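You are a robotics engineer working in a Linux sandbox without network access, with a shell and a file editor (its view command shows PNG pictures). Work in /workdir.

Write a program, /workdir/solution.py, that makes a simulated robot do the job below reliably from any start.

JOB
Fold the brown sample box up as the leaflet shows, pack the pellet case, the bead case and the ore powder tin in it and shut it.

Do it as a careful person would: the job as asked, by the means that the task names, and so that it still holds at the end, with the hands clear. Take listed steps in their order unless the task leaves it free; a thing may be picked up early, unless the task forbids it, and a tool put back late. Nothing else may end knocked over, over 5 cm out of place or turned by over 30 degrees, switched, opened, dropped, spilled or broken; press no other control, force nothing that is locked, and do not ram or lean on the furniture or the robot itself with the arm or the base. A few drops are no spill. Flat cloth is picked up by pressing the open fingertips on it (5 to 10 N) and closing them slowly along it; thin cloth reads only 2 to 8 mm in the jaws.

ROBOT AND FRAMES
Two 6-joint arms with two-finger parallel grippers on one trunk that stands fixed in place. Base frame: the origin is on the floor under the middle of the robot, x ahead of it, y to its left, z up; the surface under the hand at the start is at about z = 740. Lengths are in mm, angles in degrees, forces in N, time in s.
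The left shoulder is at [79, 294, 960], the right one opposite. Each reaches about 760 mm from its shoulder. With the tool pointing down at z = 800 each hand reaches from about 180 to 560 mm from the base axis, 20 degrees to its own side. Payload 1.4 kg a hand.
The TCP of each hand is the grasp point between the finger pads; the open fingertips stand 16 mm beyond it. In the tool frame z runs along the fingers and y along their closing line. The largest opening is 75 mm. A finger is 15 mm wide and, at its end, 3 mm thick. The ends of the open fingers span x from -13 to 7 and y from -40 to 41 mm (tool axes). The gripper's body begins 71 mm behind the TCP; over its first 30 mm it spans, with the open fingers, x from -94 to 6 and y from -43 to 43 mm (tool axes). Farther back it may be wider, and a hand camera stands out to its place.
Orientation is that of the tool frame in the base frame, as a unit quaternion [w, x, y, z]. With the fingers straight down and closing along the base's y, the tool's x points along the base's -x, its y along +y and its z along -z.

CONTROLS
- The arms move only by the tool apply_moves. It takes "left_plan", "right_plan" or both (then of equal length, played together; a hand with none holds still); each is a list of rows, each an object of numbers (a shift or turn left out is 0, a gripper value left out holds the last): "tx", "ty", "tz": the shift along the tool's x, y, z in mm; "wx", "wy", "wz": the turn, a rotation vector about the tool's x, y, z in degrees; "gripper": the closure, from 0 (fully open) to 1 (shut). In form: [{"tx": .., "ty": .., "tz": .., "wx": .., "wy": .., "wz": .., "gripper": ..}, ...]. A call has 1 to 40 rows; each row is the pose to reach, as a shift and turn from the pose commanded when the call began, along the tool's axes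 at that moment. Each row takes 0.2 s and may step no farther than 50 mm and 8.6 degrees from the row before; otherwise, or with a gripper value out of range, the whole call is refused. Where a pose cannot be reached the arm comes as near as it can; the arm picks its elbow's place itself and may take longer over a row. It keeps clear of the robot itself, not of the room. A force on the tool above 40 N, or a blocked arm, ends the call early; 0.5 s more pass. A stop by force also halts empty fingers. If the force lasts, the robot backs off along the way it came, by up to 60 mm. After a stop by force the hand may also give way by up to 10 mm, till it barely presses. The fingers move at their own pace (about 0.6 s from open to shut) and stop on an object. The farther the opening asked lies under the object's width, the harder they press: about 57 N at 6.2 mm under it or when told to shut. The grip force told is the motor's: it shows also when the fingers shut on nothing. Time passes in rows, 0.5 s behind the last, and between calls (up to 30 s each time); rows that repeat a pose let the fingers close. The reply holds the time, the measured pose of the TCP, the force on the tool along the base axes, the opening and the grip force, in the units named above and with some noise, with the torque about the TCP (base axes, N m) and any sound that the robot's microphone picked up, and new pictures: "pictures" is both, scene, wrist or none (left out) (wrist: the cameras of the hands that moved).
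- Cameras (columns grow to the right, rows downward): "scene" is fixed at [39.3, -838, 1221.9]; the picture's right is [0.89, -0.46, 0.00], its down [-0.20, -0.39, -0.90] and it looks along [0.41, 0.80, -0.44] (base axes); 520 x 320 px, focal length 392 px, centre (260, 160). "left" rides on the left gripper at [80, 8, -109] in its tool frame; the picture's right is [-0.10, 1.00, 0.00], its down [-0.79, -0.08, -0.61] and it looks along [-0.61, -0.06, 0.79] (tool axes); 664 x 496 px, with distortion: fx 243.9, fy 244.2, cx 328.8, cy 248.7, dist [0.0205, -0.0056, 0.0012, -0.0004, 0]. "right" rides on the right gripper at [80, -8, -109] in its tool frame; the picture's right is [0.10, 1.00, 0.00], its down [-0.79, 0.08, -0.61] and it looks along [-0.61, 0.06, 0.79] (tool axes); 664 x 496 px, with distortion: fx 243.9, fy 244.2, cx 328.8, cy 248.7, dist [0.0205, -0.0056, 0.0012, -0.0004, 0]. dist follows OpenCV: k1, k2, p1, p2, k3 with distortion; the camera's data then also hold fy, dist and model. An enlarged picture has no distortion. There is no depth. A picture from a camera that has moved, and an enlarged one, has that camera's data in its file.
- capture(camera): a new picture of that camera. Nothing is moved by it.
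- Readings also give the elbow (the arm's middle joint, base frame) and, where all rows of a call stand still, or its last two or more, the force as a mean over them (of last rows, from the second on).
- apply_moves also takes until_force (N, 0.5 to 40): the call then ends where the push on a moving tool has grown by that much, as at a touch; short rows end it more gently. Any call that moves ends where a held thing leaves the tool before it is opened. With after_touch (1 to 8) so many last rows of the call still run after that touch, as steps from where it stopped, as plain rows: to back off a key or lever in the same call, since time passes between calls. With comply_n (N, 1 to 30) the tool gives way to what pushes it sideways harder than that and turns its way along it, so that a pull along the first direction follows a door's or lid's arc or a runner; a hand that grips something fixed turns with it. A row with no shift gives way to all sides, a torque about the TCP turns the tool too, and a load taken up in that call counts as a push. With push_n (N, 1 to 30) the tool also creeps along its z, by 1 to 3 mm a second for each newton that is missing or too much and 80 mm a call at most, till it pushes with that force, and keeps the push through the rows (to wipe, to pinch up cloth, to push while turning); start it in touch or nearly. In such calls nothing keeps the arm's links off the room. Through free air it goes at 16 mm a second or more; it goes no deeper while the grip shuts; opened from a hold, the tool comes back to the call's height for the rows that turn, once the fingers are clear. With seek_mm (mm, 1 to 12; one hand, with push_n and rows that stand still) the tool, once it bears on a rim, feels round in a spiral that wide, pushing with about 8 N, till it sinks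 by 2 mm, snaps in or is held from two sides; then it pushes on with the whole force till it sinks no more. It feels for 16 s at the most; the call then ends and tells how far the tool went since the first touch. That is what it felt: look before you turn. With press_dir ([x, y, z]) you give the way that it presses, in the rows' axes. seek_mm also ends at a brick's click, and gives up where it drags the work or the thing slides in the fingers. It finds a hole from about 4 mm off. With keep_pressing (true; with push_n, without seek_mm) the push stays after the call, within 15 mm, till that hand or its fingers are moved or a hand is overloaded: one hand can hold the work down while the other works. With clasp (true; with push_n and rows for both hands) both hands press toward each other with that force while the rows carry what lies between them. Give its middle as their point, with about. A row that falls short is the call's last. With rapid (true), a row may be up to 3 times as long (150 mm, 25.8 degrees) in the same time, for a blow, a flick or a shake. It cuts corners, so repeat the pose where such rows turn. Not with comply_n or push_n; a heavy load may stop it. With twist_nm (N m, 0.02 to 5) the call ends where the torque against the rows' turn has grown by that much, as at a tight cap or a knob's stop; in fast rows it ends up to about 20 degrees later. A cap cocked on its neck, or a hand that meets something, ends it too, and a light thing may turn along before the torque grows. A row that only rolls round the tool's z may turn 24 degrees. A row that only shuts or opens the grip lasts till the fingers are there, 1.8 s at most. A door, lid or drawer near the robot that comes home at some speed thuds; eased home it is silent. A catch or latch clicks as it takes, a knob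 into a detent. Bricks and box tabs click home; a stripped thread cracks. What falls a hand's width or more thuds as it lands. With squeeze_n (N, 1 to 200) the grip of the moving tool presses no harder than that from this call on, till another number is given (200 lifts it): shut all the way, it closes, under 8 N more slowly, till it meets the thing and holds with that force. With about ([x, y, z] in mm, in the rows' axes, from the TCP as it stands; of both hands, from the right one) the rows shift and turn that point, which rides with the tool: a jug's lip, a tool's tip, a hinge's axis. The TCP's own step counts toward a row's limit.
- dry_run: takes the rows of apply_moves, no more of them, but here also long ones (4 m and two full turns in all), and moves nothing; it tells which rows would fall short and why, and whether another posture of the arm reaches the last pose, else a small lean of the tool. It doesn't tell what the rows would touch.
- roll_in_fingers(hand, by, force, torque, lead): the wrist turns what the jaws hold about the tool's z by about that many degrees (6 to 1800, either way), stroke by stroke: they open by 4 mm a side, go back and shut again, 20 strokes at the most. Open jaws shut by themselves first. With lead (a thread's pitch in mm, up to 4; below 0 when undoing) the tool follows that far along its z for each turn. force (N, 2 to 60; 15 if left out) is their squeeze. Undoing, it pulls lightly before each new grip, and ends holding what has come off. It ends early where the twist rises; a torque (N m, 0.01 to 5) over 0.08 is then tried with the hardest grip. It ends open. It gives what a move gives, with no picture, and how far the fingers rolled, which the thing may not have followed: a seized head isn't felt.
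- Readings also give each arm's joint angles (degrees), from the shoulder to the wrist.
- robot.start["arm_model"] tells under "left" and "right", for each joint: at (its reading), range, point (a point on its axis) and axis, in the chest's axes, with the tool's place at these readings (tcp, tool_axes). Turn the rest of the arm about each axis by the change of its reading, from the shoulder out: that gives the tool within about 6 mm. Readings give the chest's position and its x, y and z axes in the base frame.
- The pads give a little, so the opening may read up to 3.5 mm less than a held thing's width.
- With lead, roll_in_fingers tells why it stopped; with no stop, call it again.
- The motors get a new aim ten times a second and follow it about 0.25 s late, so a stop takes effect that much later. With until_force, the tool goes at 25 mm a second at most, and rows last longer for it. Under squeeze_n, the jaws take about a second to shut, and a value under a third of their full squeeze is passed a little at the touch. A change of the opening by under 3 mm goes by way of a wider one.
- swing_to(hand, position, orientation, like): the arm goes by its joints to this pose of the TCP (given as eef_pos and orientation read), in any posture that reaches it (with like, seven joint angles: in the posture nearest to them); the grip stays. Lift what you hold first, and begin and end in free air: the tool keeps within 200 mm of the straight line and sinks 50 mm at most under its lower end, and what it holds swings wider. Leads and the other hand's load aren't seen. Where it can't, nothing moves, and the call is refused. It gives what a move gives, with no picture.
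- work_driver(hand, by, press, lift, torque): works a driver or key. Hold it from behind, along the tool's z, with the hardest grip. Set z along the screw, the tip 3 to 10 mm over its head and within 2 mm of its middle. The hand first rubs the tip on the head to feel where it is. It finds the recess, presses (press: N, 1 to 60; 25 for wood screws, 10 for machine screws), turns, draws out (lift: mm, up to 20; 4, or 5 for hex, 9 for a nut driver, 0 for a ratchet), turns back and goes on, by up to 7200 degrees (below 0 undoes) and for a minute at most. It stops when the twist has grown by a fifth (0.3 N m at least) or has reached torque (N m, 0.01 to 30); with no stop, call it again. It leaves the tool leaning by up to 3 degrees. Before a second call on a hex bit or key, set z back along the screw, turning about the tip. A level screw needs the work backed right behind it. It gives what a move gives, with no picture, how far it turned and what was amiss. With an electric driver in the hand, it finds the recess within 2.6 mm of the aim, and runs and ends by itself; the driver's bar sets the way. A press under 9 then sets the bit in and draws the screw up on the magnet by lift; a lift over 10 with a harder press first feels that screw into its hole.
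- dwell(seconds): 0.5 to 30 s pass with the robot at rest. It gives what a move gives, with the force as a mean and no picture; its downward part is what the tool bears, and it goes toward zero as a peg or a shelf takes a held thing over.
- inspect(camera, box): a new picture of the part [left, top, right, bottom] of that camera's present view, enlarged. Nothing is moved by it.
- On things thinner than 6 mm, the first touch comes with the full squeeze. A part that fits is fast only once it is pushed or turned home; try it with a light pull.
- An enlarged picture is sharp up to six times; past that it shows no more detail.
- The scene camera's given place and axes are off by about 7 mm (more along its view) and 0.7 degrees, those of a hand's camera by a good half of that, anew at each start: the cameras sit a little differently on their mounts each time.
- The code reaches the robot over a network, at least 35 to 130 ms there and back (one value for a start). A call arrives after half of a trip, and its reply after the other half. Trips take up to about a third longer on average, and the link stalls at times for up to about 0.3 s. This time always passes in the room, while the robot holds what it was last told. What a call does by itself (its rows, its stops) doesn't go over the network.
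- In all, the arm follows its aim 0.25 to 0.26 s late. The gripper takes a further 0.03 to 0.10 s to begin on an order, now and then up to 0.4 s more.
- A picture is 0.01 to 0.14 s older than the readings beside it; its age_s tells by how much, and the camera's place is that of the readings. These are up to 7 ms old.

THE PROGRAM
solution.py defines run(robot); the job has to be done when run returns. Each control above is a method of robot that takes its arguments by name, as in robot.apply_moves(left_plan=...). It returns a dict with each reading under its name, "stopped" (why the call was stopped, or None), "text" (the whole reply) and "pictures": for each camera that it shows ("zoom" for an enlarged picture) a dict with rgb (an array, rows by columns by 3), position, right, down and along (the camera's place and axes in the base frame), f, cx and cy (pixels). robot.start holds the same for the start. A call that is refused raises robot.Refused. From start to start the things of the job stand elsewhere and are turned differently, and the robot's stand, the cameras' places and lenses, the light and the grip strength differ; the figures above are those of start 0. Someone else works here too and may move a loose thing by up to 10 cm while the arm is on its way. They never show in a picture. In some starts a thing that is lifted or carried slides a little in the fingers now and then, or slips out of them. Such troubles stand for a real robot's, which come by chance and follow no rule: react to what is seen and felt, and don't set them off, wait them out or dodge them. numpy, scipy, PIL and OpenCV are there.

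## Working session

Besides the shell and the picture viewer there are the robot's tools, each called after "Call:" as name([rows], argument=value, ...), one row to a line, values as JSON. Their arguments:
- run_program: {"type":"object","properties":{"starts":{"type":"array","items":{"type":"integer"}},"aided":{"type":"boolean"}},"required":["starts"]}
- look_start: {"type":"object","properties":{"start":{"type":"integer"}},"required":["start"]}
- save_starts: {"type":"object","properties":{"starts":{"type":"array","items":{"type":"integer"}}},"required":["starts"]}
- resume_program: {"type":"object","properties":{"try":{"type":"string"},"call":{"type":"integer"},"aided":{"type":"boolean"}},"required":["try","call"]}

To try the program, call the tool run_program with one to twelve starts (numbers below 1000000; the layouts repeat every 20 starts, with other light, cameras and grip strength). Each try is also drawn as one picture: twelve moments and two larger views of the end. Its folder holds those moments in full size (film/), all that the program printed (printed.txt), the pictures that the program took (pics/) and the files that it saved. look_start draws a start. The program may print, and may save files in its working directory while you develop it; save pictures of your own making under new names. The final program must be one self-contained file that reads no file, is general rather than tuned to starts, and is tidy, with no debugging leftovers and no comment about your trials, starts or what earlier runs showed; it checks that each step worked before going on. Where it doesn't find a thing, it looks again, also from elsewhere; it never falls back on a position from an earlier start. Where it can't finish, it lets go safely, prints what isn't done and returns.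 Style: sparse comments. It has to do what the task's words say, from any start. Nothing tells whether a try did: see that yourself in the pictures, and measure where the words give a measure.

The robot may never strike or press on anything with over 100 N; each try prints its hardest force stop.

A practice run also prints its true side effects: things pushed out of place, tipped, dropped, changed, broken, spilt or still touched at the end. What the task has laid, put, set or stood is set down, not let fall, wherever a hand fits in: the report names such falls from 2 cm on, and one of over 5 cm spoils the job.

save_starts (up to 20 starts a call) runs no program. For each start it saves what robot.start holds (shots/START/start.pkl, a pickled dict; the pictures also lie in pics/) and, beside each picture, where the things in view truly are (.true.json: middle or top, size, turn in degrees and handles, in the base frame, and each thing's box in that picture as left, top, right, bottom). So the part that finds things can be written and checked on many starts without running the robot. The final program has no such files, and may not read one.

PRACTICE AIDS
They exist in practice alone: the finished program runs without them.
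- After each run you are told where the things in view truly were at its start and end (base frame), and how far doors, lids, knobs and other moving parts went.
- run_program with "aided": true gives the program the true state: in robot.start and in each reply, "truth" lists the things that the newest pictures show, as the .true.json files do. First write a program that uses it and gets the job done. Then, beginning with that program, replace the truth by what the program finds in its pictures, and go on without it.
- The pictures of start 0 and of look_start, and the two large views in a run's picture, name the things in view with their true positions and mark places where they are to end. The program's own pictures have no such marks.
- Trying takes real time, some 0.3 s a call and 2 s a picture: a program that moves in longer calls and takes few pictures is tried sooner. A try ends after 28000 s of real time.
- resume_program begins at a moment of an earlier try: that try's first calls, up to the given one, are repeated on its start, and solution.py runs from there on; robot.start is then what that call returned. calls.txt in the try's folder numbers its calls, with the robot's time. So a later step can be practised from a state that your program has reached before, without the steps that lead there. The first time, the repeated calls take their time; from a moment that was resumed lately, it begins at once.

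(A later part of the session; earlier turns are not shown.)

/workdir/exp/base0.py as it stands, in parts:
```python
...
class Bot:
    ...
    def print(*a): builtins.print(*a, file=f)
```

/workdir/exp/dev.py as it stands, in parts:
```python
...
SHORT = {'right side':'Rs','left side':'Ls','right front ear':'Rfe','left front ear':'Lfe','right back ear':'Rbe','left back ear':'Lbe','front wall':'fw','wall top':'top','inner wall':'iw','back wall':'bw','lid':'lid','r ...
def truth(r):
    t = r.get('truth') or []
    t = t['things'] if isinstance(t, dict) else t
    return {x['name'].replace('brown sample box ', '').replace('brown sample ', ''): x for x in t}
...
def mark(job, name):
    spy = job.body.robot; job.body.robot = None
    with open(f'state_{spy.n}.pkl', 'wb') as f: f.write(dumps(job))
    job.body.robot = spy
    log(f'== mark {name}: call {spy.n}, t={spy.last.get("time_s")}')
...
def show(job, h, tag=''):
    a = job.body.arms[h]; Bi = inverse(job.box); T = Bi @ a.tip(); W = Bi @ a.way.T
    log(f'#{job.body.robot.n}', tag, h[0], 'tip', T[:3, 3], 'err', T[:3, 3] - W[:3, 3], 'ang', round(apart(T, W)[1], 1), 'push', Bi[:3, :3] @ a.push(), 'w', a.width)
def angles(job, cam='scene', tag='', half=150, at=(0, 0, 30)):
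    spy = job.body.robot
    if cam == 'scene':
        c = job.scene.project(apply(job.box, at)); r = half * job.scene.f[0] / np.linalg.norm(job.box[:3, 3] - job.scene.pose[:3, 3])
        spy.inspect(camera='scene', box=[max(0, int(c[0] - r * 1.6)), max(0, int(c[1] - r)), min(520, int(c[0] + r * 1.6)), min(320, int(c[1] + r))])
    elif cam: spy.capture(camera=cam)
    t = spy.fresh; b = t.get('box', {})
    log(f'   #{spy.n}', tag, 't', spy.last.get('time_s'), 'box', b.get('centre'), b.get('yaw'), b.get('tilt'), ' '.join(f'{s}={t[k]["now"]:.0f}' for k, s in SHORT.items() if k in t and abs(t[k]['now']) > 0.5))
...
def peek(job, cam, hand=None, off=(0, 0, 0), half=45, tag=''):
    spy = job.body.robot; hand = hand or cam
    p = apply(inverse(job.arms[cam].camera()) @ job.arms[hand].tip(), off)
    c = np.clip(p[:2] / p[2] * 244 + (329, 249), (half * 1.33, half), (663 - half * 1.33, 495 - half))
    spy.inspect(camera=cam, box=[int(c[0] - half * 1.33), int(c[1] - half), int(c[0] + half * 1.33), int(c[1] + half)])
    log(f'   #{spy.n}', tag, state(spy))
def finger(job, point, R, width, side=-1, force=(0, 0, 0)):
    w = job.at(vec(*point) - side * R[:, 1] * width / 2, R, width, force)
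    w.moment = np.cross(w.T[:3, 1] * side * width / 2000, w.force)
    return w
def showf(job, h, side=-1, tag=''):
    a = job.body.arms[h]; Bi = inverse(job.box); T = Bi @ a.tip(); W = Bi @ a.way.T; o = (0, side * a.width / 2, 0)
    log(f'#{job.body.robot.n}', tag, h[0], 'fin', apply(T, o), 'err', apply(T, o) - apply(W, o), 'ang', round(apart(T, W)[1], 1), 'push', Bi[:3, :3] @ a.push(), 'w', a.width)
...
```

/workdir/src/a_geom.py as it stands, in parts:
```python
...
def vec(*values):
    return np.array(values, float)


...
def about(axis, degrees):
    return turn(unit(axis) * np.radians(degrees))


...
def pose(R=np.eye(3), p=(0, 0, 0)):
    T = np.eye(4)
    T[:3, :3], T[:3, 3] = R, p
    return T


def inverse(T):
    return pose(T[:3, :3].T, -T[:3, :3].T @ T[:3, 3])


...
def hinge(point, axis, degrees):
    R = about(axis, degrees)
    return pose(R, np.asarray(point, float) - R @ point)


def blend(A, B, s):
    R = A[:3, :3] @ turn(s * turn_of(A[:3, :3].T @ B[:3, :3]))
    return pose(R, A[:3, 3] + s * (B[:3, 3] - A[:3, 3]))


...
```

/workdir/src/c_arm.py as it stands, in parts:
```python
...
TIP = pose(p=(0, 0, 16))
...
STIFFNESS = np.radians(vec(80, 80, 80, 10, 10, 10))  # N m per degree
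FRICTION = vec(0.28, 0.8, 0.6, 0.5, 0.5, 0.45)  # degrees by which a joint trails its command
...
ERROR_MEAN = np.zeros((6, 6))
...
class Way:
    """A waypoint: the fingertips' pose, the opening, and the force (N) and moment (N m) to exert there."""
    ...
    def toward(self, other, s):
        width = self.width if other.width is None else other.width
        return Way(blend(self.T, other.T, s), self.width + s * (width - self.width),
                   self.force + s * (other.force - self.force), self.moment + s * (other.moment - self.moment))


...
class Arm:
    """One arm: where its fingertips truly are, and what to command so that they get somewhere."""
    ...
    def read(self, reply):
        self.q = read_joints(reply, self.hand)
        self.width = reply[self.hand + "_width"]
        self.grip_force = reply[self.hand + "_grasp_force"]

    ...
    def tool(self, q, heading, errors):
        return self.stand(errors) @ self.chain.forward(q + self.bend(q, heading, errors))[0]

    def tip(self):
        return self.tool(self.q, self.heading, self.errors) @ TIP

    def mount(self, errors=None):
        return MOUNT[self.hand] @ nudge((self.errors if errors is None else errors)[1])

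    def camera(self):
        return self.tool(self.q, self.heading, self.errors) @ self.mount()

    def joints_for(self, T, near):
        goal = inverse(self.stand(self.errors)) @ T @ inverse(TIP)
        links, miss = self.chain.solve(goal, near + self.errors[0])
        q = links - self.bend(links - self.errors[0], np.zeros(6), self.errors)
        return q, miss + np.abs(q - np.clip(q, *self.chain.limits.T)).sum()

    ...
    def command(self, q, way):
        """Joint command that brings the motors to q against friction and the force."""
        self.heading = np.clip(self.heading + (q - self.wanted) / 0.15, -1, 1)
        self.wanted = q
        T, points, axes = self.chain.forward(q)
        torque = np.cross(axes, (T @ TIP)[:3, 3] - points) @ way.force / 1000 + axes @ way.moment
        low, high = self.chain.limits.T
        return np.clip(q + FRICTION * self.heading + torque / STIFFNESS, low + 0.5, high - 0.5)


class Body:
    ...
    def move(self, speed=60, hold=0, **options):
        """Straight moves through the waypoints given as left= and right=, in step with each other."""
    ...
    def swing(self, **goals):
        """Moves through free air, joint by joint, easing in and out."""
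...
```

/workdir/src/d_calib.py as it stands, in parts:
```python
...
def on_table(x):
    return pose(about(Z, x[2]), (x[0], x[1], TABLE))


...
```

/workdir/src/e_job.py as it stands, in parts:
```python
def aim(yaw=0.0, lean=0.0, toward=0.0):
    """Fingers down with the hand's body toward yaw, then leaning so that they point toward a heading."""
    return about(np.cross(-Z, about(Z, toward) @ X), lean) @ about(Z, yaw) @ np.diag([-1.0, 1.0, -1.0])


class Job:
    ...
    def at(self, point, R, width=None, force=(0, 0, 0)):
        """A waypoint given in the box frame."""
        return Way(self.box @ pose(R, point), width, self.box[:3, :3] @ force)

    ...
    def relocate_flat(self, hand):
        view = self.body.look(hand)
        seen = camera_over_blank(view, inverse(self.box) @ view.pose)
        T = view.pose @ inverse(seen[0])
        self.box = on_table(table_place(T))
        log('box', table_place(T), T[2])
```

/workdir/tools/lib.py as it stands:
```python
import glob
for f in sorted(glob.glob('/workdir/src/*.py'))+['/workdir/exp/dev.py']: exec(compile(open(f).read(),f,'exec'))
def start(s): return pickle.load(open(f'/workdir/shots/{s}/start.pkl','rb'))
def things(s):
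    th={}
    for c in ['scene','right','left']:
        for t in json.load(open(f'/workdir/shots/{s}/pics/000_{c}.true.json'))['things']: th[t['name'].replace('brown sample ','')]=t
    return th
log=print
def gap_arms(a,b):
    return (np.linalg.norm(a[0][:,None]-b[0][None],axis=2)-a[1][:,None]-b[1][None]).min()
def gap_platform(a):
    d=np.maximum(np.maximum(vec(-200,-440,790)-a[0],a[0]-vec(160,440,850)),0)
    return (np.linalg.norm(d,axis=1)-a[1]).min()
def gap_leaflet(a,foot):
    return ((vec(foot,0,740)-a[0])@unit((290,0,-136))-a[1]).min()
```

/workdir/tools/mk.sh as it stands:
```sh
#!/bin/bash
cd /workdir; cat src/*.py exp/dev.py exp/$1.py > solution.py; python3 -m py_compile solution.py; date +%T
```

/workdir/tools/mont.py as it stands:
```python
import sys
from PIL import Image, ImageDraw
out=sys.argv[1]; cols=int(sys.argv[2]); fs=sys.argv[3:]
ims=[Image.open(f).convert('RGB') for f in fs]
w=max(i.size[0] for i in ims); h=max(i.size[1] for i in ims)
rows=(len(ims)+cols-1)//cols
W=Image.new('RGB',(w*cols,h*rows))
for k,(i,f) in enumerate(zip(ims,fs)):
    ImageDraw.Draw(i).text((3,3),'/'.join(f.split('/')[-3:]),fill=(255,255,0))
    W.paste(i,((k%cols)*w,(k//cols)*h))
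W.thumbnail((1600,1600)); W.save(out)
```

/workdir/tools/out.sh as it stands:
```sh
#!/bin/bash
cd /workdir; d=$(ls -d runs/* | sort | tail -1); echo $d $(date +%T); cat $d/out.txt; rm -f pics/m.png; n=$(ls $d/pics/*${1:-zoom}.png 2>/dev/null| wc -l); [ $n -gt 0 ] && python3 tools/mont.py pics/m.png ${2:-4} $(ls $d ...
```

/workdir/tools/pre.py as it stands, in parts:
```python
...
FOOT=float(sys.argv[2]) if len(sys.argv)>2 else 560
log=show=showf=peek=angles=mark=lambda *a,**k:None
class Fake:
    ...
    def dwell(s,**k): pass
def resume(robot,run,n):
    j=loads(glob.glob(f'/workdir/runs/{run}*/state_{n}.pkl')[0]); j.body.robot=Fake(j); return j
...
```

```bash
cd /workdir; tools/out.sh zoom 7 24
```

```text
runs/015_start0 01:02:32
box [404.3 -88.6   5.2] [ -0.  -0.   1. 740.]
#42  r fin [66.7 -0.4  8. ] err [-0.4 -0.4 -0.9] ang 0.2 push [ 0.   0.1 -2.2] w 73.7
#43 pressed r fin [64.1  0.1 -0.2] err [-3.2  0.1 -3.1] ang 0.5 push [ -0.6   0.  -17.9] w 73.4
   grip 0.0
   #44  t 100.2 box [400.0, -87.0, 741.0] -175.0 0 Rs=1.1 unseen:Rbe,lid,Rw,flap
#45 closed r fin [68.8  0.3 -0.4] err [-1.7  0.3 -3.3] ang 0.5 push [ -0.    0.2 -16.8] w 66.5
   grip 6.0
   #46  t 101.4 box [399.0, -86.0, 741.0] -175.0 0 Rs=1.1 Ls=0.5 unseen:Rbe,lid,Rw,flap
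#47 5 r fin [67.2  0.9 -0.5] err [-3.5  0.9 -3.4] ang 1.2 push [  2.6   0.1 -14.8] w 66.5
   grip 5.9
   #48  t 103.1 box [399.0, -86.0, 741.0] -175.0 0 Rs=1.1 Ls=4.7 unseen:Rbe,lid,Rw,flap
#49 10 r fin [67.9  0.8 -0.2] err [-4.5  0.8 -3.1] ang 1.2 push [  2.2   0.  -14.5] w 63.8
   grip 0.1
   #50  t 104.7 box [400.0, -86.0, 741.0] -175.0 0 Rs=1 Ls=0.7 unseen:Rbe,lid,Rw,flap
#51 17 r fin [67.5  1.2  0.4] err [-5.9  1.2 -2.5] ang 1.4 push [  2.2  -0.1 -14.9] w 62.4
   grip 0.0
   #52  t 106.8 box [400.0, -86.0, 741.0] -175.0 0 Rs=1 Ls=0.7 unseen:Rbe,lid,Rw,flap
#53 25 r fin [68.5  0.1  0.4] err [-6.7  0.1 -2.5] ang 1.7 push [  1.4   0.  -13.5] w 59.5
   grip 0.1
   #54  t 109.0 box [401.0, -86.0, 741.0] -175.0 0 Rs=1 Ls=0.7 unseen:Rbe,lid,Rw,flap
   #55  t 109.0 box [401.0, -86.0, 741.0] -175.0 0 Rs=1 Ls=1
#56 released r fin [75.6  0.7 43.5] err [0.6 0.7 0.6] ang 0.4 push [-0.3  0.1  0.7] w 70.1
   grip 0.0
   #57  t 112.3 box [400.0, -86.0, 741.0] -175.0 0 Rs=1 Ls=0.7 unseen:Rbe,lid,Rw,flap
== mark pinch: call 57, t=112.3
#58  r fin [66.9  0.1  8.3] err [-1.1  0.1 -0.5] ang 0.3 push [-0.2 -0.3 -2.2] w 72.0
#59 pressed r fin [64.8  0.6 -0.4] err [-3.1  0.6 -3.2] ang 0.6 push [ -0.5  -0.3 -18.4] w 72.0
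   grip 0.2
   #60  t 116.7 box [400.0, -86.0, 741.0] -175.0 0 Rs=1 Ls=0.7 unseen:Rbe,lid,Rw,flap
#61 closed r fin [69.5  1.2 -0.9] err [-1.2  1.2 -3.8] ang 0.6 push [  0.4  -0.2 -18.2] w 66.2
   grip 1.3
   #62  t 118.0 box [400.0, -86.0, 741.0] -175.0 0 Rs=1 Ls=0.6 unseen:Rbe,lid,Rw,flap
#63 5 r fin [69.2  0.8 -0.6] err [-2.7  0.8 -3.5] ang 1.0 push [  2.4   0.1 -14.6] w 64.3
   grip 0.1
   #64  t 120.2 box [400.0, -86.0, 741.0] -175.0 0 Rs=1 Ls=0.6 unseen:Rbe,lid,Rw,flap
#65 10 r fin [68.7  1.1 -0.4] err [-4.1  1.1 -3.3] ang 1.1 push [  1.9  -0.  -13.8] w 62.9
   grip 0.0
   #66  t 122.3 box [401.0, -86.0, 741.0] -175.0 0 Rs=1 Ls=0.6 unseen:Rbe,lid,Rw,flap
#67 17 r fin [69.2  1.2  0.5] err [-4.8  1.2 -2.4] ang 1.1 push [  2.1  -0.  -14.9] w 61.2
   grip 0.1
   #68  t 124.4 box [401.0, -86.0, 741.0] -175.0 0 Rs=1 Ls=0.6 unseen:Rbe,lid,Rw,flap
#69 25 r fin [69.4  1.4  0.8] err [-5.7  1.4 -2.1] ang 1.3 push [  1.5  -0.1 -14.3] w 59.5
   grip 0.1
   #70  t 126.7 box [402.0, -86.0, 741.0] -175.0 0 Rs=1 Ls=0.5 unseen:Rbe,lid,Rw,flap
#71 33 r fin [70.   0.5  1.1] err [-6.7  0.5 -1.9] ang 1.8 push [  1.   -0.  -13.5] w 57.1
   grip 0.1
   #72  t 129.4 box [402.0, -86.0, 741.0] -175.0 0 Rs=1 Ls=0.5 unseen:Rbe,lid,Rw,flap
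#73 42 r fin [68.7  1.2  0.3] err [-7.4  1.2 -1.2] ang 1.7 push [  1.3  -0.2 -14.5] w 60.0
   grip 0.0
   #74  t 132.4 box [403.0, -86.0, 741.0] -175.0 0 Rs=1 Ls=0.5 unseen:lid,Rw,Lw,flap
#75 50 r fin [70.2 -0.5  0.5] err [-9.4 -0.5 -2.5] ang 1.7 push [  1.4  -0.4 -15.4] w 52.8
   grip 0.1
   #76  t 135.8 box [403.0, -85.0, 741.0] -175.0 0 Rs=1 Ls=0.5 unseen:lid,Rw,Lw,flap
   #77  t 135.8 box [403.0, -85.0, 741.0] -175.0 0 Rs=1
#78 released r fin [78.7  1.  42. ] err [-0.5  1.  -0.8] ang 0.2 push [ 0.4 -0.  -0.7] w 59.5
   grip 0.1
   #79  t 138.7 box [403.0, -86.0, 741.0] -175.0 0 Rs=1 Ls=0.5 unseen:lid,Rw,Lw,flap
== mark pinch: call 79, t=138.7
#80 later r fin [78.7  1.  42. ] err [-0.5  1.  -0.8] ang 0.2 push [ 0.4 -0.  -0.7] w 59.5
   grip 0.1
   #81  t 159.3 box [403.0, -86.0, 741.0] -175.0 0 Rs=1 Ls=0.5 unseen:Rbe,lid,Rw,flap
```

View /workdir/pics/m.png

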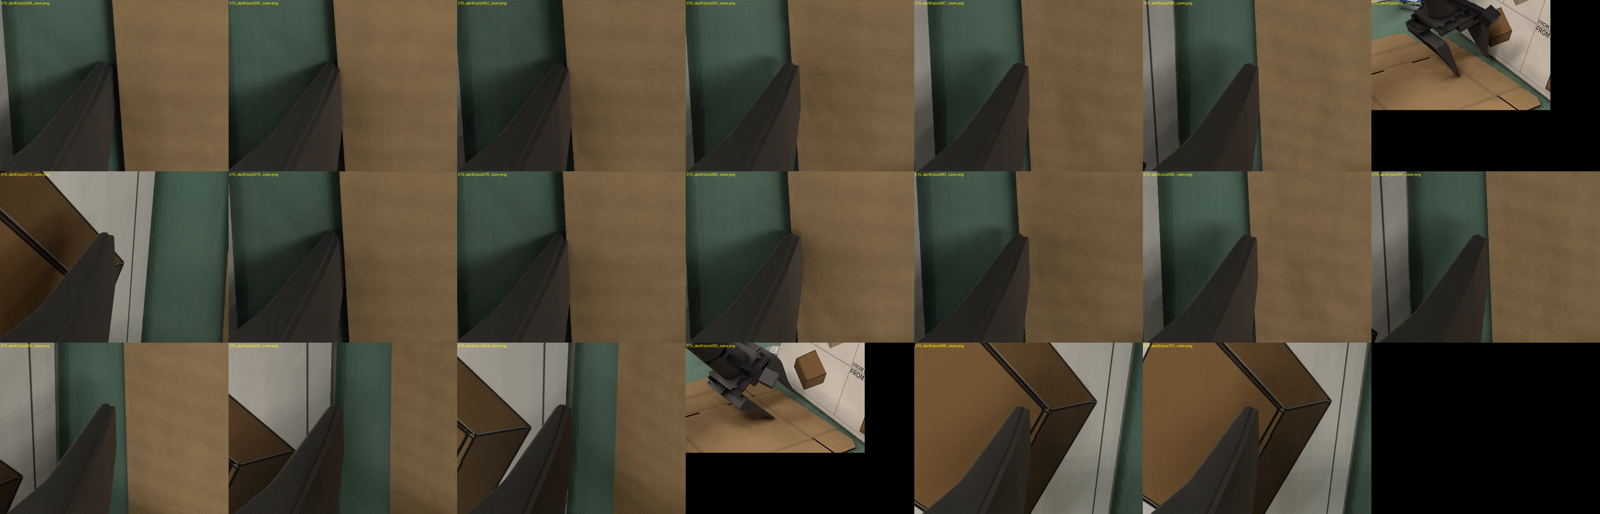

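```bash
cd /workdir; python3 - <<'EOF'
s=open('src/c_arm.py').read()
s=s.replace('''        width = self.width if other.width is None else other.width
        return Way(blend(self.T, other.T, s), self.width + s * (width - self.width),''','''        return Way(blend(self.T, other.T, s), self.width if other.width is None else other.width,''')
open('src/c_arm.py','w').write(s)
EOF
cat > exp/e10.py <<'EOF'
def run(robot):
    j = resume(robot, '012', 39); b = j.body; at = j.at
    b.move(right=at((60, -60, 90), aim(90), 70)); j.relocate_flat('right')
    def pinch(a, u, P=20, side=1, gap=0, dz=0, width=None):
        e = vec(84.4 - u + (52 + gap) * np.cos(np.radians(a)), 52 * np.sin(np.radians(a)) - 2.9)
        R, w = aim(90, np.degrees(np.arctan2(e[1], e[0])), 0), np.linalg.norm(e)
        way = finger(j, (u, 0, 2.9 + dz), R, w, 1, (0, 0, -P)); way.moment *= side; way.width = width
        return way
    def obs(tag): showf(j, 'right', 1, tag); log('   grip', j.arms['right'].grip_force); peek(j, 'right', off=(0, -j.arms['right'].width / 2, 0), half=30)
    for top, sq in ((25, 10), (50, 15)):
        b.move(right=[pinch(0, 71, 0, 0, 4.5, 25, 70), pinch(0, 71, 0, 0, 4.5, 6)], speed=40); showf(j, 'right', 1)
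        b.move(right=[pinch(0, 71, 0, 0, 4.5), pinch(0, 71, 25, 0.4, 4.5)], speed=15); obs('pressed')
        b.move(right=pinch(0, 74, 25, 0.4, width=0), hold=8, squeeze_n=sq); obs('closed')
        for a in (5, 10, 17, 25, 33, 42, 50):
            if a > top: break
            b.move(right=[pinch(x, 74, 25) for x in (a - 4, a - 2, a)], speed=10); obs(a)
            if j.arms['right'].width < 30: break
        angles(j, half=90, at=(80, 0, 30))
        b.move(right=[pinch(a, 74, 0, dz=3, width=75), pinch(a, 68, 0, dz=40, gap=12)]); obs('released')
        mark(j, 'pinch')
        b.move(right=at((60, -60, 90), aim(90), 70)); j.relocate_flat('right')
    b.robot.dwell(seconds=20); obs('later')
EOF
python3 tools/pre.py e10; tools/mk.sh e10
```

```text
line [12] arms/platform/leaflet [112.  138.2   4. ]
line [19] arms/platform/leaflet [102.1 138.2   8.6]
line [12] arms/platform/leaflet [112.1 138.2   4. ]
line [19] arms/platform/leaflet [102.1 138.2   8.6]
checked
01:02:48
```

Call:
resume_program(try="012_start0", call=39, aided=true)

```text
start 0: the program ran to its end; ended at 158 s after 36 calls; force stops 0; side effects: none; picture: runs/016_start0/film.png
truly, at the start (base frame, mm): brown sample box middle [387.0, -86.0, 741.0], turned -175.0 degrees; pellet case middle [370.0, 231.0, 749.0], turned 29.0 degrees; brown sample box inside top [387.0, -88.0, 743.0], turned -175.0 degrees; bead case middle [542.0, 243.0, 749.0], turned -145.0 degrees; ore powder tin middle [607.0, 152.0, 749.0], turned -128.0 degrees; brown sample box inner wall middle [371.0, 88.0, 741.0], turned to -0.0 degrees (shut 90.0, open 0.0); brown sample box right side middle [277.0, -96.0, 741.0], turned to -0.0 degrees (shut 90.0, open 0.0); brown sample box right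 front ear middle [266.0, 18.0, 741.0], turned to -0.0 degrees (shut 90.0, open 0.0); brown sample box wall top middle [374.0, 59.0, 741.0], turned to -0.0 degrees (shut 90.0, open 0.0); brown sample box front wall middle [376.0, 29.0, 741.0], turned to -0.0 degrees (shut 90.0, open 0.0); brown sample box right back ear middle [288.0, -211.0, 741.0], turned to 0.0 degrees (shut 90.0, open 0.0); brown sample box left front ear middle [486.0, 39.0, 741.0], turned to -0.0 degrees (shut 90.0, open 0.0); brown sample box back wall middle [398.0, -201.0, 741.0], turned to -0.0 degrees (shut 90.0, open 0.0); brown sample box left side middle [497.0, -76.0, 741.0], turned to -0.0 degrees (shut 90.0, open 0.0); brown sample box right lid wing middle [308.0, -324.0, 741.0], turned to 0.0 degrees (shut 90.0, open 0.0); brown sample box left back ear middle [508.0, -190.0, 741.0], turned to 0.0 degrees (shut 90.0, open 0.0)
truly, at the end (base frame, mm): brown sample box middle [387.0, -90.0, 741.0], turned -174.0 degrees; pellet case middle [370.0, 231.0, 749.0], turned 29.0 degrees; brown sample box inside top [387.0, -92.0, 743.0], turned -174.0 degrees; bead case middle [542.0, 243.0, 749.0], turned -145.0 degrees; ore powder tin middle [607.0, 152.0, 749.0], turned -128.0 degrees; brown sample box inner wall middle [368.0, 84.0, 742.0], turned to -0.0 degrees (shut 90.0, open 0.0); brown sample box left back ear middle [509.0, -193.0, 745.0], turned to 0.6 degrees (shut 90.0, open 0.0); brown sample box left side middle [497.0, -78.0, 745.0], turned to 6.8 degrees (shut 90.0, open 0.0); brown sample box wall top middle [371.0, 55.0, 742.0], turned to -0.0 degrees (shut 90.0, open 0.0); brown sample box back wall middle [400.0, -205.0, 742.0], turned to 0.0 degrees (shut 90.0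, open 0.0); brown sample box front wall middle [375.0, 25.0, 742.0], turned to 0.0 degrees (shut 90.0, open 0.0); sample box leaflet middle [632.0, -130.0, 885.0], turned -90.0 degrees; brown sample box left front ear middle [484.0, 36.0, 745.0], turned to 0.3 degrees (shut 90.0, open 0.0); brown sample box right front ear middle [265.0, 12.0, 742.0], turned to 0.0 degrees (shut 90.0, open 0.0); brown sample box left lid wing middle [511.0, -308.0, 742.0], turned to 0.1 degrees (shut 90.0, open 0.0); brown sample box lid middle [411.0, -315.0, 742.0], turned to -0.0 degrees (shut 90.0, open 0.0)
truly, parts that move: brown sample box inner wall turns from 90 (shut) to 0 (open) degrees: -0 at the start, -0 to -0 on the way, -0 at the end; brown sample box right side turns from 90 (shut) to 0 (open) degrees: -0 at the start, -0 to 1.1 on the way, 0.9 at the end; brown sample box right front ear turns from 90 (shut) to 0 (open) degrees: -0 at the start, -0 to -0 on the way, 0 at the end; brown sample box wall top turns from 90 (shut) to 0 (open) degrees: -0 at the start, -0 to -0 on the way, -0 at the end; brown sample box front wall turns from 90 (shut) to 0 (open) degrees: -0 at the start, -0 to 0.1 on the way, 0 at the end; brown sample box right back ear turns from 90 (shut) to 0 (open) degrees: 0 at the start, 0 to 0.1 on the way, 0.1 at the end; brown sample box left front ear turns from 90 (shut) to 0 (open) degrees: -0 at the start, -0 to 0.3 on the way, 0.3 at the end; brown sample box back wall turns from 90 (shut) to 0 (open) degrees: -0 at the start, -0 to 0.1 on the way, 0 at the end
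```

```bash
cd /workdir; tools/out.sh zoom 7 24
```

```text
runs/016_start0 01:05:15
box [404.8 -88.3   5.2] [ -0.   -0.    1.  740.1]
#42  r fin [66.7 -2.2  5.6] err [-4.4 -2.2 -3.3] ang 1.0 push [-0.1  0.4 -0.3] w 69.8
#43 pressed r fin [63.9 -0.9  0.5] err [-7.3 -0.9 -2.4] ang 1.9 push [  1.4   0.1 -26.7] w 69.4
   grip 0.0
   #44  t 101.0 box [400.0, -86.0, 742.0] -175.0 0 Rs=1.1 Lbe=0.5 unseen:Rbe,lid,Rw,flap
#45 closed r fin [95.2 -0.8 -1.5] err [ 8.  -0.8 -3.8] ang 2.0 push [  0.2   0.6 -24.7] w 36.2
   grip 4.2
   #46  t 103.7 box [400.0, -86.0, 741.0] -175.0 0 Rs=1.1 Lbe=0.6 unseen:Rbe,lid,Rw,flap
#47 5 r fin [96.8 -0.5 -1.6] err [ 0.3 -0.5 -5.1] ang 0.9 push [  2.4   0.4 -20.7] w 17.3
   grip 0.3
   #48  t 105.3 box [400.0, -86.0, 741.0] -175.0 0 Rs=1.1 Lbe=0.6 unseen:Rbe,lid,Rw,flap
   #49  t 105.3 box [401.0, -86.0, 742.0] -175.0 0 Rs=1 Lbe=1
#50 released r fin [70.3 -1.5 41. ] err [-0.5 -1.5 -2. ] ang 0.7 push [0.1 0.3 0.3] w 74.4
   grip 0.1
   #51  t 108.6 box [390.0, -88.0, 742.0] -174.0 0 Rs=1 Lbe=0.7 unseen:Rbe,lid,Rw,flap
== mark pinch: call 51, t=108.6
box [394.6 -89.6   6. ] [ -0.    0.    1.  740.5]
#54  r fin [69.6  0.1  9.4] err [-1.1  0.1  0.5] ang 0.1 push [-0.3  0.  -1.5] w 70.6
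#55 pressed r fin [67.5  1.1 -1.1] err [-3.4  1.1 -4. ] ang 0.6 push [  1.    0.  -25.3] w 70.1
   grip 0.1
   #56  t 117.5 box [390.0, -88.0, 741.0] -174.0 0 Rs=1 Lbe=0.7 unseen:Rbe,lid,Rw,flap
#57 closed r fin [72.4  0.9 -1.3] err [-1.2  0.9 -4.2] ang 0.5 push [  0.7   0.2 -24.2] w 63.4
   grip 11.1
   #58  t 119.9 box [391.0, -88.0, 741.0] -174.0 0 Rs=1 Lbe=0.7 unseen:Rbe,lid,Rw,flap
#59 5 r fin [71.9  1.6 -1.1] err [-1.6  1.6 -4. ] ang 1.2 push [  2.7   0.2 -20. ] w 63.1
   grip 9.1
   #60  t 121.6 box [391.0, -88.0, 741.0] -174.0 0 Rs=1 Ls=5.3 Lbe=0.7 unseen:Rbe,lid,Rw,flap
#61 10 r fin [71.4  1.1 -0.6] err [-2.3  1.1 -3.5] ang 1.4 push [  2.7   0.2 -20.3] w 62.6
   grip 15.4
   #62  t 123.2 box [391.0, -88.0, 741.0] -174.0 0 Rs=1 Ls=9.9 Lbe=0.7 unseen:Rbe,lid,Rw,flap
#63 17 r fin [69.3  0.6 -1.3] err [-4.3  0.6 -4.1] ang 1.9 push [  2.5   0.2 -20. ] w 62.2
   grip 12.8
   #64  t 125.3 box [391.0, -88.0, 741.0] -174.0 0 Rs=1 Ls=16.4 Lbe=0.7 unseen:Rbe,lid,Rw,flap
#65 25 r fin [73.8  0.4 -0.9] err [-2.5  0.4 -4.6] ang 1.0 push [  0.8   0.2 -18.8] w 55.7
   grip 6.5
   #66  t 128.0 box [391.0, -88.0, 741.0] -174.0 0 Rs=1 Ls=24.2 Lbe=0.7 unseen:Rbe,lid,Rw,flap
#67 33 r fin [80.3 -0.4 -1.1] err [-15.5  -0.4 -14.2] ang 3.2 push [  1.   -0.4 -18.8] w 11.5
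   grip 0.1
   #68  t 130.5 box [393.0, -87.0, 741.0] -174.0 0 Rs=0.9 Ls=6.8 Lbe=0.7 unseen:lid,Rw,Lw,flap
   #69  t 130.5 box [394.0, -87.0, 741.0] -174.0 0 Rs=1 Ls=7 Lbe=1
#70 released r fin [67.1  0.4 42. ] err [-0.7  0.4 -0.8] ang 0.5 push [ 0.1  0.2 -0.2] w 74.9
   grip 0.1
   #71  t 133.8 box [387.0, -90.0, 741.0] -174.0 0 Rs=0.9 Ls=6.8 Lbe=0.6 unseen:Rbe,lid,Rw,flap
== mark pinch: call 71, t=133.8
box [392.8 -92.    6.1] [  0.   -0.    1.  741.6]
#74 later r fin [ 25.  -57.4  91.1] err [-1.   0.3  1.1] ang 0.3 push [-0.1 -0.2 -0.9] w 71.8
   grip 0.0
   #75  t 157.4 box [387.0, -90.0, 741.0] -174.0 0 Ls=6.8 Lbe=0.6 unseen:Rs,Rbe,Rw,flap
```

```bash
cd /workdir
cat tools/lib.py; cat > tools/t10.py <<'EOF'
exec(open('/workdir/tools/lib.py').read())
for s in range(20):
    t=things(s); b=t['box']
    print(s, b['centre'][:2], round((b['yaw']+360)%360-180), [ [int(v) for v in t[k]['centre'][:2]] if k in t else None for k in ('pellet case','bead case','ore powder tin')], [(v['centre'][:2],v['yaw']) for k,v in t.items() if 'leaflet' in k], [k for k in t if k not in SHORT and k not in('box','inside','pellet case','bead case','ore powder tin','sample box leaflet')])
st=start(0); a=Arm(st,'right'); a.errors=ERROR_MEAN*0
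for flip in (90,-90):
  for lean in (0,20):
    print('max inward tilt, yaw',flip,'lean along +v',lean)
    for y in (-450,-350,-250,-150,-50,50,150):
        row=[]
        for x in (240,270,300,330,360,400,440,480):
            best=-99; q=vec(20,40,60,50,90,-flip*0.7)
            for t in range(-30,60,2):
                R=about(Y,t)@aim(flip,lean,90)
                r=min((a.joints_for(pose(R,(x,y,743)),np.r_[q[:5],k]) for k in (q[5],-q[5])),key=lambda r:r[1])
                if r[1]<1: best=t; q=r[0]
                elif best>-99: break
            row.append(best)
        print(y,row)
EOF
python3 tools/t10.py
```

```text
import glob
for f in sorted(glob.glob('/workdir/src/*.py'))+['/workdir/exp/dev.py']: exec(compile(open(f).read(),f,'exec'))
def start(s): return pickle.load(open(f'/workdir/shots/{s}/start.pkl','rb'))
def things(s):
    th={}
    for c in ['scene','right','left']:
        for t in json.load(open(f'/workdir/shots/{s}/pics/000_{c}.true.json'))['things']: th[t['name'].replace('brown sample ','')]=t
    return th
log=print
def gap_arms(a,b):
    return (np.linalg.norm(a[0][:,None]-b[0][None],axis=2)-a[1][:,None]-b[1][None]).min()
def gap_platform(a):
    d=np.maximum(np.maximum(vec(-200,-440,790)-a[0],a[0]-vec(160,440,850)),0)
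    return (np.linalg.norm(d,axis=1)-a[1]).min()
def gap_leaflet(a,foot):
    return ((vec(foot,0,740)-a[0])@unit((290,0,-136))-a[1]).min()
0 [387.0, -86.0] 5 [[370, 231], [542, 243], [607, 152]] [] ['box inside', 'box inner wall', 'box right side', 'box right front ear', 'box wall top', 'box front wall', 'box right back ear', 'box left front ear', 'box back wall', 'box left side', 'box right lid wing', 'box left back ear']
1 [354.0, -124.0] -7 [[276, 170], [338, 253], [493, 154]] [([577.0, -130.0], -90.0)] ['box inside', 'box right side', 'box front wall', 'box right front ear', 'box wall top', 'box back wall', 'box right back ear', 'box left side', 'box inner wall', 'box left front ear', 'box left back ear']
2 [371.0, -190.0] -6 [[437, 143], [597, 161], [486, 36]] [] ['box inside', 'box right side', 'box right front ear', 'box front wall', 'clean marker', 'box right back ear', 'box wall top', 'box back wall', 'box inner wall', 'box left side', 'box left front ear', 'cloth tray']
3 [512.0, -112.0] -2 [[517, 240], [412, 196], [668, 239]] [] ['box inside', 'box right side', 'box right back ear', 'box right front ear', 'box inner wall', 'box wall top', 'box back wall', 'box front wall', 'box right lid wing', 'box lid', 'box left side', 'box left back ear']
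4 [467.0, -110.0] -27 [[496, 194], [734, 203], [593, 114]] [] ['box inside', 'box right back ear', 'box right side', 'box back wall', 'box right lid wing', 'box right front ear', 'box lid', 'box front wall', 'box wall top', 'box left back ear', 'box left side', 'box inner wall']
5 [477.0, -184.0] -8 [[463, 121], [695, 146], [605, 78]] [] ['box inside', 'box right side', 'box right front ear', 'box right back ear', 'box front wall', 'box wall top', 'box inner wall', 'box back wall', 'box right lid wing', 'box left side', 'box left front ear', 'clean marker']
6 [279.0, -68.0] 5 [[395, 170], [547, 154], [256, 234]] [([577.0, -130.0], -90.0)] ['box inside', 'box front wall', 'box wall top', 'box right side', 'box left side', 'box right front ear', 'box inner wall', 'box left front ear', 'box back wall', 'box right back ear', 'box left back ear']
7 [357.0, -219.0] 5 [[331, 34], [441, 82], [549, 0]] [([625.0, -278.0], -89.0)] ['box inside', 'box back wall', 'box left side', 'box right side', 'box left back ear', 'box front wall', 'box right back ear', 'box wall top', 'box left front ear', 'box right front ear', 'box lid']
8 [440.0, -103.0] -14 [[480, 141], [583, 228], [619, 123]] [] ['box inside', 'box right side', 'clean marker', 'box right back ear', 'box right front ear', 'box back wall', 'box right lid wing', 'box front wall', 'box wall top', 'box lid', 'box inner wall', 'box left side']
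9 [405.0, -250.0] 3 [[389, 143], [364, 65], [519, 47]] [([613.0, -235.0], -87.0)] ['box inside', 'box right side', 'box right front ear', 'box front wall', 'box wall top', 'box inner wall', 'box right back ear', 'box back wall', 'box left side', 'box left front ear', 'box left back ear']
10 [349.0, -96.0] 13 [[454, 159], [411, 248], [585, 148]] [] ['box inside', 'box right side', 'box right front ear', 'box front wall', 'box right back ear', 'box wall top', 'box inner wall', 'box back wall', 'box left side', 'box left front ear', 'box left back ear', 'box right lid wing']
11 [459.0, -218.0] -9 [[523, 84], [426, 79], [346, 37]] [] ['box inside', 'box right side', 'box right back ear', 'box right front ear', 'box inner wall', 'box back wall', 'box wall top', 'box front wall', 'box right lid wing', 'box lid', 'box left side', 'box left back ear']
12 [419.0, -179.0] -7 [[314, 36], [362, 129], [546, 137]] [] ['box inside', 'box right side', 'box right front ear', 'box inner wall', 'box wall top', 'box front wall', 'box right back ear', 'box back wall', 'box left side', 'box left front ear', 'box right lid wing', 'clean marker']
13 [319.0, -229.0] -20 [[269, 55], [524, 57], [253, 132]] [([576.0, -230.0], -90.0)] ['box inside', 'box back wall', 'box right side', 'box left side', 'box right back ear', 'box left back ear', 'box front wall', 'box wall top', 'box right front ear', 'box left front ear', 'box lid']
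14 [463.0, -212.0] 5 [[642, 76], [344, 21], [525, 55]] [] ['box inside', 'box right side', 'box right back ear', 'box right front ear', 'clean marker', 'box back wall', 'box front wall', 'box wall top', 'box right lid wing', 'box inner wall', 'box left side', 'box lid']
15 [401.0, -140.0] 10 [[584, 260], [413, 244], [467, 158]] [] ['box inside', 'clean marker', 'box right front ear', 'box right side', 'box front wall', 'box wall top', 'box inner wall', 'box right back ear', 'box back wall', 'cloth tray', 'box left front ear', 'box left side']
16 [345.0, -245.0] -17 [[291, 183], [463, 26], [279, 1]] [([576.0, -230.0], -90.0)] ['box inside', 'box inner wall', 'box right side', 'box front wall', 'box right front ear', 'box wall top', 'box left side', 'box back wall', 'box left front ear', 'box right back ear', 'box left back ear']
17 [321.0, -139.0] -9 [[332, 177], [510, 249], [579, 148]] [] ['box inside', 'clean marker', 'box right side', 'box right front ear', 'box front wall', 'box wall top', 'box right back ear', 'box inner wall', 'cloth tray', 'box back wall', 'box left side', 'box left front ear']
18 [339.0, -124.0] -4 [[260, 181], [485, 115], [594, 144]] [] ['box inside', 'box right side', 'box back wall', 'box inner wall', 'box front wall', 'box right back ear', 'box left side', 'box right front ear', 'box wall top', 'box left back ear', 'box left front ear', 'box lid']
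19 [435.0, -233.0] 9 [[390, 97], [388, 12], [627, -16]] [] ['box inside', 'clean marker', 'box right front ear', 'box right side', 'box front wall', 'box wall top', 'box inner wall', 'cloth tray', 'box right back ear', 'box left front ear', 'box back wall', 'box left side']
max inward tilt, yaw 90 lean along +v 0
-450 [58, 58, 52, 46, 42, 34, 28, 20]
-350 [58, 58, 54, 48, 42, 36, 30, 22]
-250 [58, 58, 52, 46, 42, 34, 28, 22]
-150 [58, 54, 48, 42, 38, 30, 24, 16]
-50 [50, 46, 40, 34, 30, 22, 14, 6]
50 [38, 32, 26, 20, 12, 4, -4, -14]
150 [6, -2, -8, -14, -20, -30, -99, -99]
max inward tilt, yaw 90 lean along +v 20
-450 [54, 48, 44, 38, 34, 26, 20, 14]
-350 [58, 56, 50, 44, 40, 32, 26, 20]
-250 [58, 58, 54, 48, 42, 36, 30, 22]
-150 [58, 58, 54, 48, 44, 36, 30, 22]
-50 [58, 58, 52, 46, 40, 34, 26, 16]
50 [58, 52, 46, 38, 32, 22, 14, 4]
150 [42, 34, 26, 18, 12, 2, -6, -16]
max inward tilt, yaw -90 lean along +v 0
-450 [58, 54, 48, 42, 38, 30, 24, 16]
-350 [58, 58, 52, 46, 42, 34, 28, 22]
-250 [58, 58, 54, 48, 42, 36, 30, 22]
-150 [58, 58, 52, 46, 42, 34, 28, 20]
-50 [58, 52, 48, 42, 36, 30, 22, 16]
50 [-99, -99, -99, -99, -99, -99, -99, -99]
150 [-99, -99, -99, -99, -99, -99, -99, -99]
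max inward tilt, yaw -90 lean along +v 20
-450 [52, 46, 40, 36, 30, 22, 16, 8]
-350 [58, 56, 50, 46, 40, 32, 26, 18]
-250 [58, 58, 56, 52, 46, 38, 32, 24]
-150 [58, 58, 58, 54, 48, 42, 34, 26]
-50 [58, 58, 58, 54, 48, 40, 34, 24]
50 [-99, 58, 56, 50, -99, -99, -99, -99]
150 [-99, -99, -99, -99, -99, -99, -99, -99]
```

```bash
cd /workdir; python3 - <<'EOF'
s=open('src/c_arm.py').read()
s=s.replace('''    def tip(self):
        return self.tool(self.q, self.heading, self.errors) @ TIP
''','''    def tip(self):
        lag = self.sent - self.q
        load = STIFFNESS * (lag - np.clip(lag, -FRICTION, FRICTION))
        return self.tool(self.q - self.errors[3] * load, self.heading, self.errors) @ TIP
''')
s=s.replace("return self.tool(self.q, self.heading, self.errors) @ self.mount()","return self.tip() @ inverse(TIP) @ self.mount()")
s=s.replace("torque / STIFFNESS, low","torque * (1 / STIFFNESS + self.errors[3]), low")
open('src/c_arm.py','w').write(s)
EOF
cat > src/cb_box.py <<'EOF'


CARD = 2.9
# The box frame: origin under the floor's middle, x away from the robot, y toward the front wall.
# For each panel of the flat blank: its parent, a point of its crease, the way outward from there, its corners.
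PANELS = {
    "floor": (None, (0, 0), (1, 0), [(84.4, -89.3), (84.4, 89.3), (-84.4, 89.3), (-84.4, -89.3)]),
    "front": ("floor", (0, 89.3), (0, 1), [(86, 89.3), (86, 142.6), (-86, 142.6), (-86, 89.3)]),
    "top": ("front", (0, 142.6), (0, 1), [(81, 142.6), (81, 148.6), (-81, 148.6), (-81, 142.6)]),
    "inner": ("top", (0, 148.6), (0, 1), [(80.9, 148.6), (78.1, 199.2), (-78.1, 199.2), (-80.9, 148.6)]),
    "back": ("floor", (0, -89.3), (0, -1), [(-86, -89.3), (-86, -142.7), (86, -142.7), (86, -89.3)]),
    "lid": ("back", (0, -142.7), (0, -1), [(-78.6, -142.7), (-78.6, -310), (78.6, -310), (78.6, -142.7)]),
    "flap": ("lid", (0, -310), (0, -1), [(-74.2, -310), (-62.8, -353.5), (62.8, -353.5), (74.2, -310)])}
SIDES = {"far": 1, "near": -1}
ENDS = {"front": 1, "back": -1}
for side, u in SIDES.items():
    PANELS[side + " side"] = ("floor", (u * 84.4, 0), (u, 0),
                              (vec((84.4, -85.5), (136.5, -85.5), (136.5, 85.5), (84.4, 85.5)) * (u, 1))[::u])
    PANELS[side + " wing"] = ("lid", (u * 78.6, -241), (u, 0),
                              (vec((78.6, -302.8), (124, -284.8), (124, -197.5), (118.1, -185), (109.4, -170),
                                   (97.8, -156), (86, -149), (78.6, -149)) * (u, 1))[::u])
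    for end, v in ENDS.items():
        PANELS[f"{side} {end} ear"] = (side + " side", (u * 111, v * 85.5), (0, v),
                                       (vec((134.6, 85.5), (134.6, 125.2), (124.5, 145.2), (87.5, 145.2),
                                            (87.5, 85.5)) * (u, v))[::u * v])


def flat_crease(name):
    """A crease's frame in the flat blank: x outward over the panel, y along the crease, z up."""
    _, point, outward, _ = PANELS[name]
    return pose(np.column_stack([(*outward, 0), np.cross(Z, (*outward, 0)), Z]), (*point, CARD / 2))


def folded(name, angles):
    """Takes a panel's points from the flat blank to where the folds put them."""
    parent = PANELS[name][0]
    if parent is None:
        return np.eye(4)
    crease = flat_crease(name)
    return folded(parent, angles) @ hinge(crease[:3, 3], -crease[:3, 1], angles.get(name, 0))
EOF
sed -i '/^CARD = 2.9/d' src/d_calib.py
cat >> exp/dev.py <<'EOF'
def true_box(job, off=(4.3, -2.3)):
    b = job.body.robot.truth['box']; job.box = on_table(vec(b['centre'][0] + off[0], b['centre'][1] + off[1], b['yaw'] + 180))
EOF
cat > exp/e11.py <<'EOF'
def pinch_fold(j, hand, name, L, along, flip, over, top=55, d=12):
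    b = j.body; arm = j.arms[hand]
    H = j.box @ flat_crease(name) @ pose(p=(0, along, -CARD / 2))
    def way(inner, tilt, span, press=0, share=0, width=None):
        R = about(Y, -tilt)
        T = H @ pose(R @ aim(90 * flip), vec(*inner) + R @ X * span / 2)
        return Way(T, width, -press * Z, np.cross(H[:3, :3] @ R @ X * -share * span / 2000, -press * Z))
    def pinch(a, press, share, gap=0, up=0, width=None):
        e = vec(d + (L + gap) * np.cos(np.radians(a)), L * np.sin(np.radians(a)) - CARD)
        return way((-d, 0, CARD + up), np.degrees(np.arctan2(e[1], e[0])), np.linalg.norm(e), press, share, width)
    def obs(tag): show(j, hand, tag); log('   grip', arm.grip_force, 'tilt', round(np.degrees(np.arcsin(arm.tip()[:3, 2] @ H[:3, 0])), 1)); peek(j, hand, half=110)
    go = lambda ways, **k: b.move(**{hand: ways}, **k)
    b.swing(**{hand: pinch(0, 0, 0, 5, 70, L + d + 5)})
    go([pinch(0, 0, 0, 5, 6)], speed=50)
    go([pinch(0, 0, 0, 5), pinch(0, 28, 0.45, 5)], speed=15); show(j, hand)
    go(pinch(0, 28, 0.45, width=0), hold=3, squeeze_n=12); obs('closed')
    go([pinch(a, 26, 1) for a in np.linspace(0, top, 11)[1:]], speed=50); obs('lifted')
    go([way((-d, 0, CARD), 20, 52, 20, 1), way((-d / 2, 0, CARD), 0, 40, 15, 1), way((-1.5, 0, CARD), 0, 3, 12)], speed=40, hold=3); obs('upright')
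    go(way((-1.5, 0, CARD), 0, 3, 5), hold=3, squeeze_n=40)
    for o in over:
        go(way((-1.5, 0, CARD), o, 3, 5), speed=40); obs(f'over {o}')
        go(way((-1.5, 0, CARD), 0, 3, 2), speed=40); go(way((-1.5, 0, CARD + 1), 0, 3, 0, width=40)); obs('released')
        if o != over[-1]: go(way((-1.5, 0, CARD), 0, 3, 2, width=0), hold=3)
    go(way((-1.5, 0, 90), 0, 3, 0)); angles(j, half=130); true_box(j)

def run(robot):
    j = resume(robot, '012', 39); b = j.body; at = j.at; R = aim(90)
    b.move(right=[at((0, -80, 80), R), at((0, -80, 3), R), at((0, -80, 3), R, force=(0, 0, -5)), at((-40, -80, 3), R, force=(-2, 0, -5)), at((-40, -80, 3), R), at((-40, -80, 100), R, 75)])
    j.box = j.box @ pose(p=(-30, 0, 0)); j.relocate_flat('right')
    mark(j, 'flat')
    pinch_fold(j, 'right', 'far side', 52, 0, 1, (10, 24)); mark(j, 'far')
    pinch_fold(j, 'right', 'near side', 52, 30, -1, (24,)); mark(j, 'near')
EOF
sed -i 's/^log=show=showf/true_box=log=show=showf/' tools/pre.py
python3 tools/pre.py e11; tools/mk.sh e11
```

```text
line [32, 15, 12] arms/platform/leaflet [144.5  10.5 151.7]
checked
01:09:44
```

```bash
cd /workdir; python3 - <<'EOF'
s=open('exp/e11.py').read()
s=s.replace("over, top=55, d=12):","over, top=55, d=12, shift=0):")
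s=s.replace("        go(way((-1.5, 0, CARD), 0, 3, 2), speed=40); go(","""        go(way((-1.5, 0, CARD), 0, 3, 2), speed=40)
        if o == over[-1] and shift: H = pose(p=(shift, 0, 0)) @ H; j.box = pose(p=(shift, 0, 0)) @ j.box; go(way((-1.5, 0, CARD + 1), 0, 3, 0))
        go(""")
s=s.replace("(10, 24))","(10, 24), shift=60)")
open('exp/e11.py','w').write(s)
EOF
python3 tools/pre.py e11; tools/mk.sh e11
```

```text
01:09:52Traceback (most recent call last):
  File "/workdir/tools/pre.py", line 29, in <module>
    run(None); print('checked')
    ~~~^^^^^^
  File "e11", line 33, in run
  File "e11", line 26, in pinch_fold
    def resume(robot,run,n):
        ^^^^^^^^^^^^^^^^^^^^
  File "e11", line 12, in <lambda>
    for k in range(len(list(plans.values())[0])):
                       ^^^^^^^^^^^^^^^^^^^^^^^^^^
  File "/workdir/src/c_arm.py", line 181, in move
    raise OutOfReach(f"the {hand} hand cannot reach {way.T[:3, 3].round()} {q}")
OutOfReach: the right hand cannot reach [519. -83. 819.] [ 30.5  78.7   9.8  89.   91.  -65. ]
```

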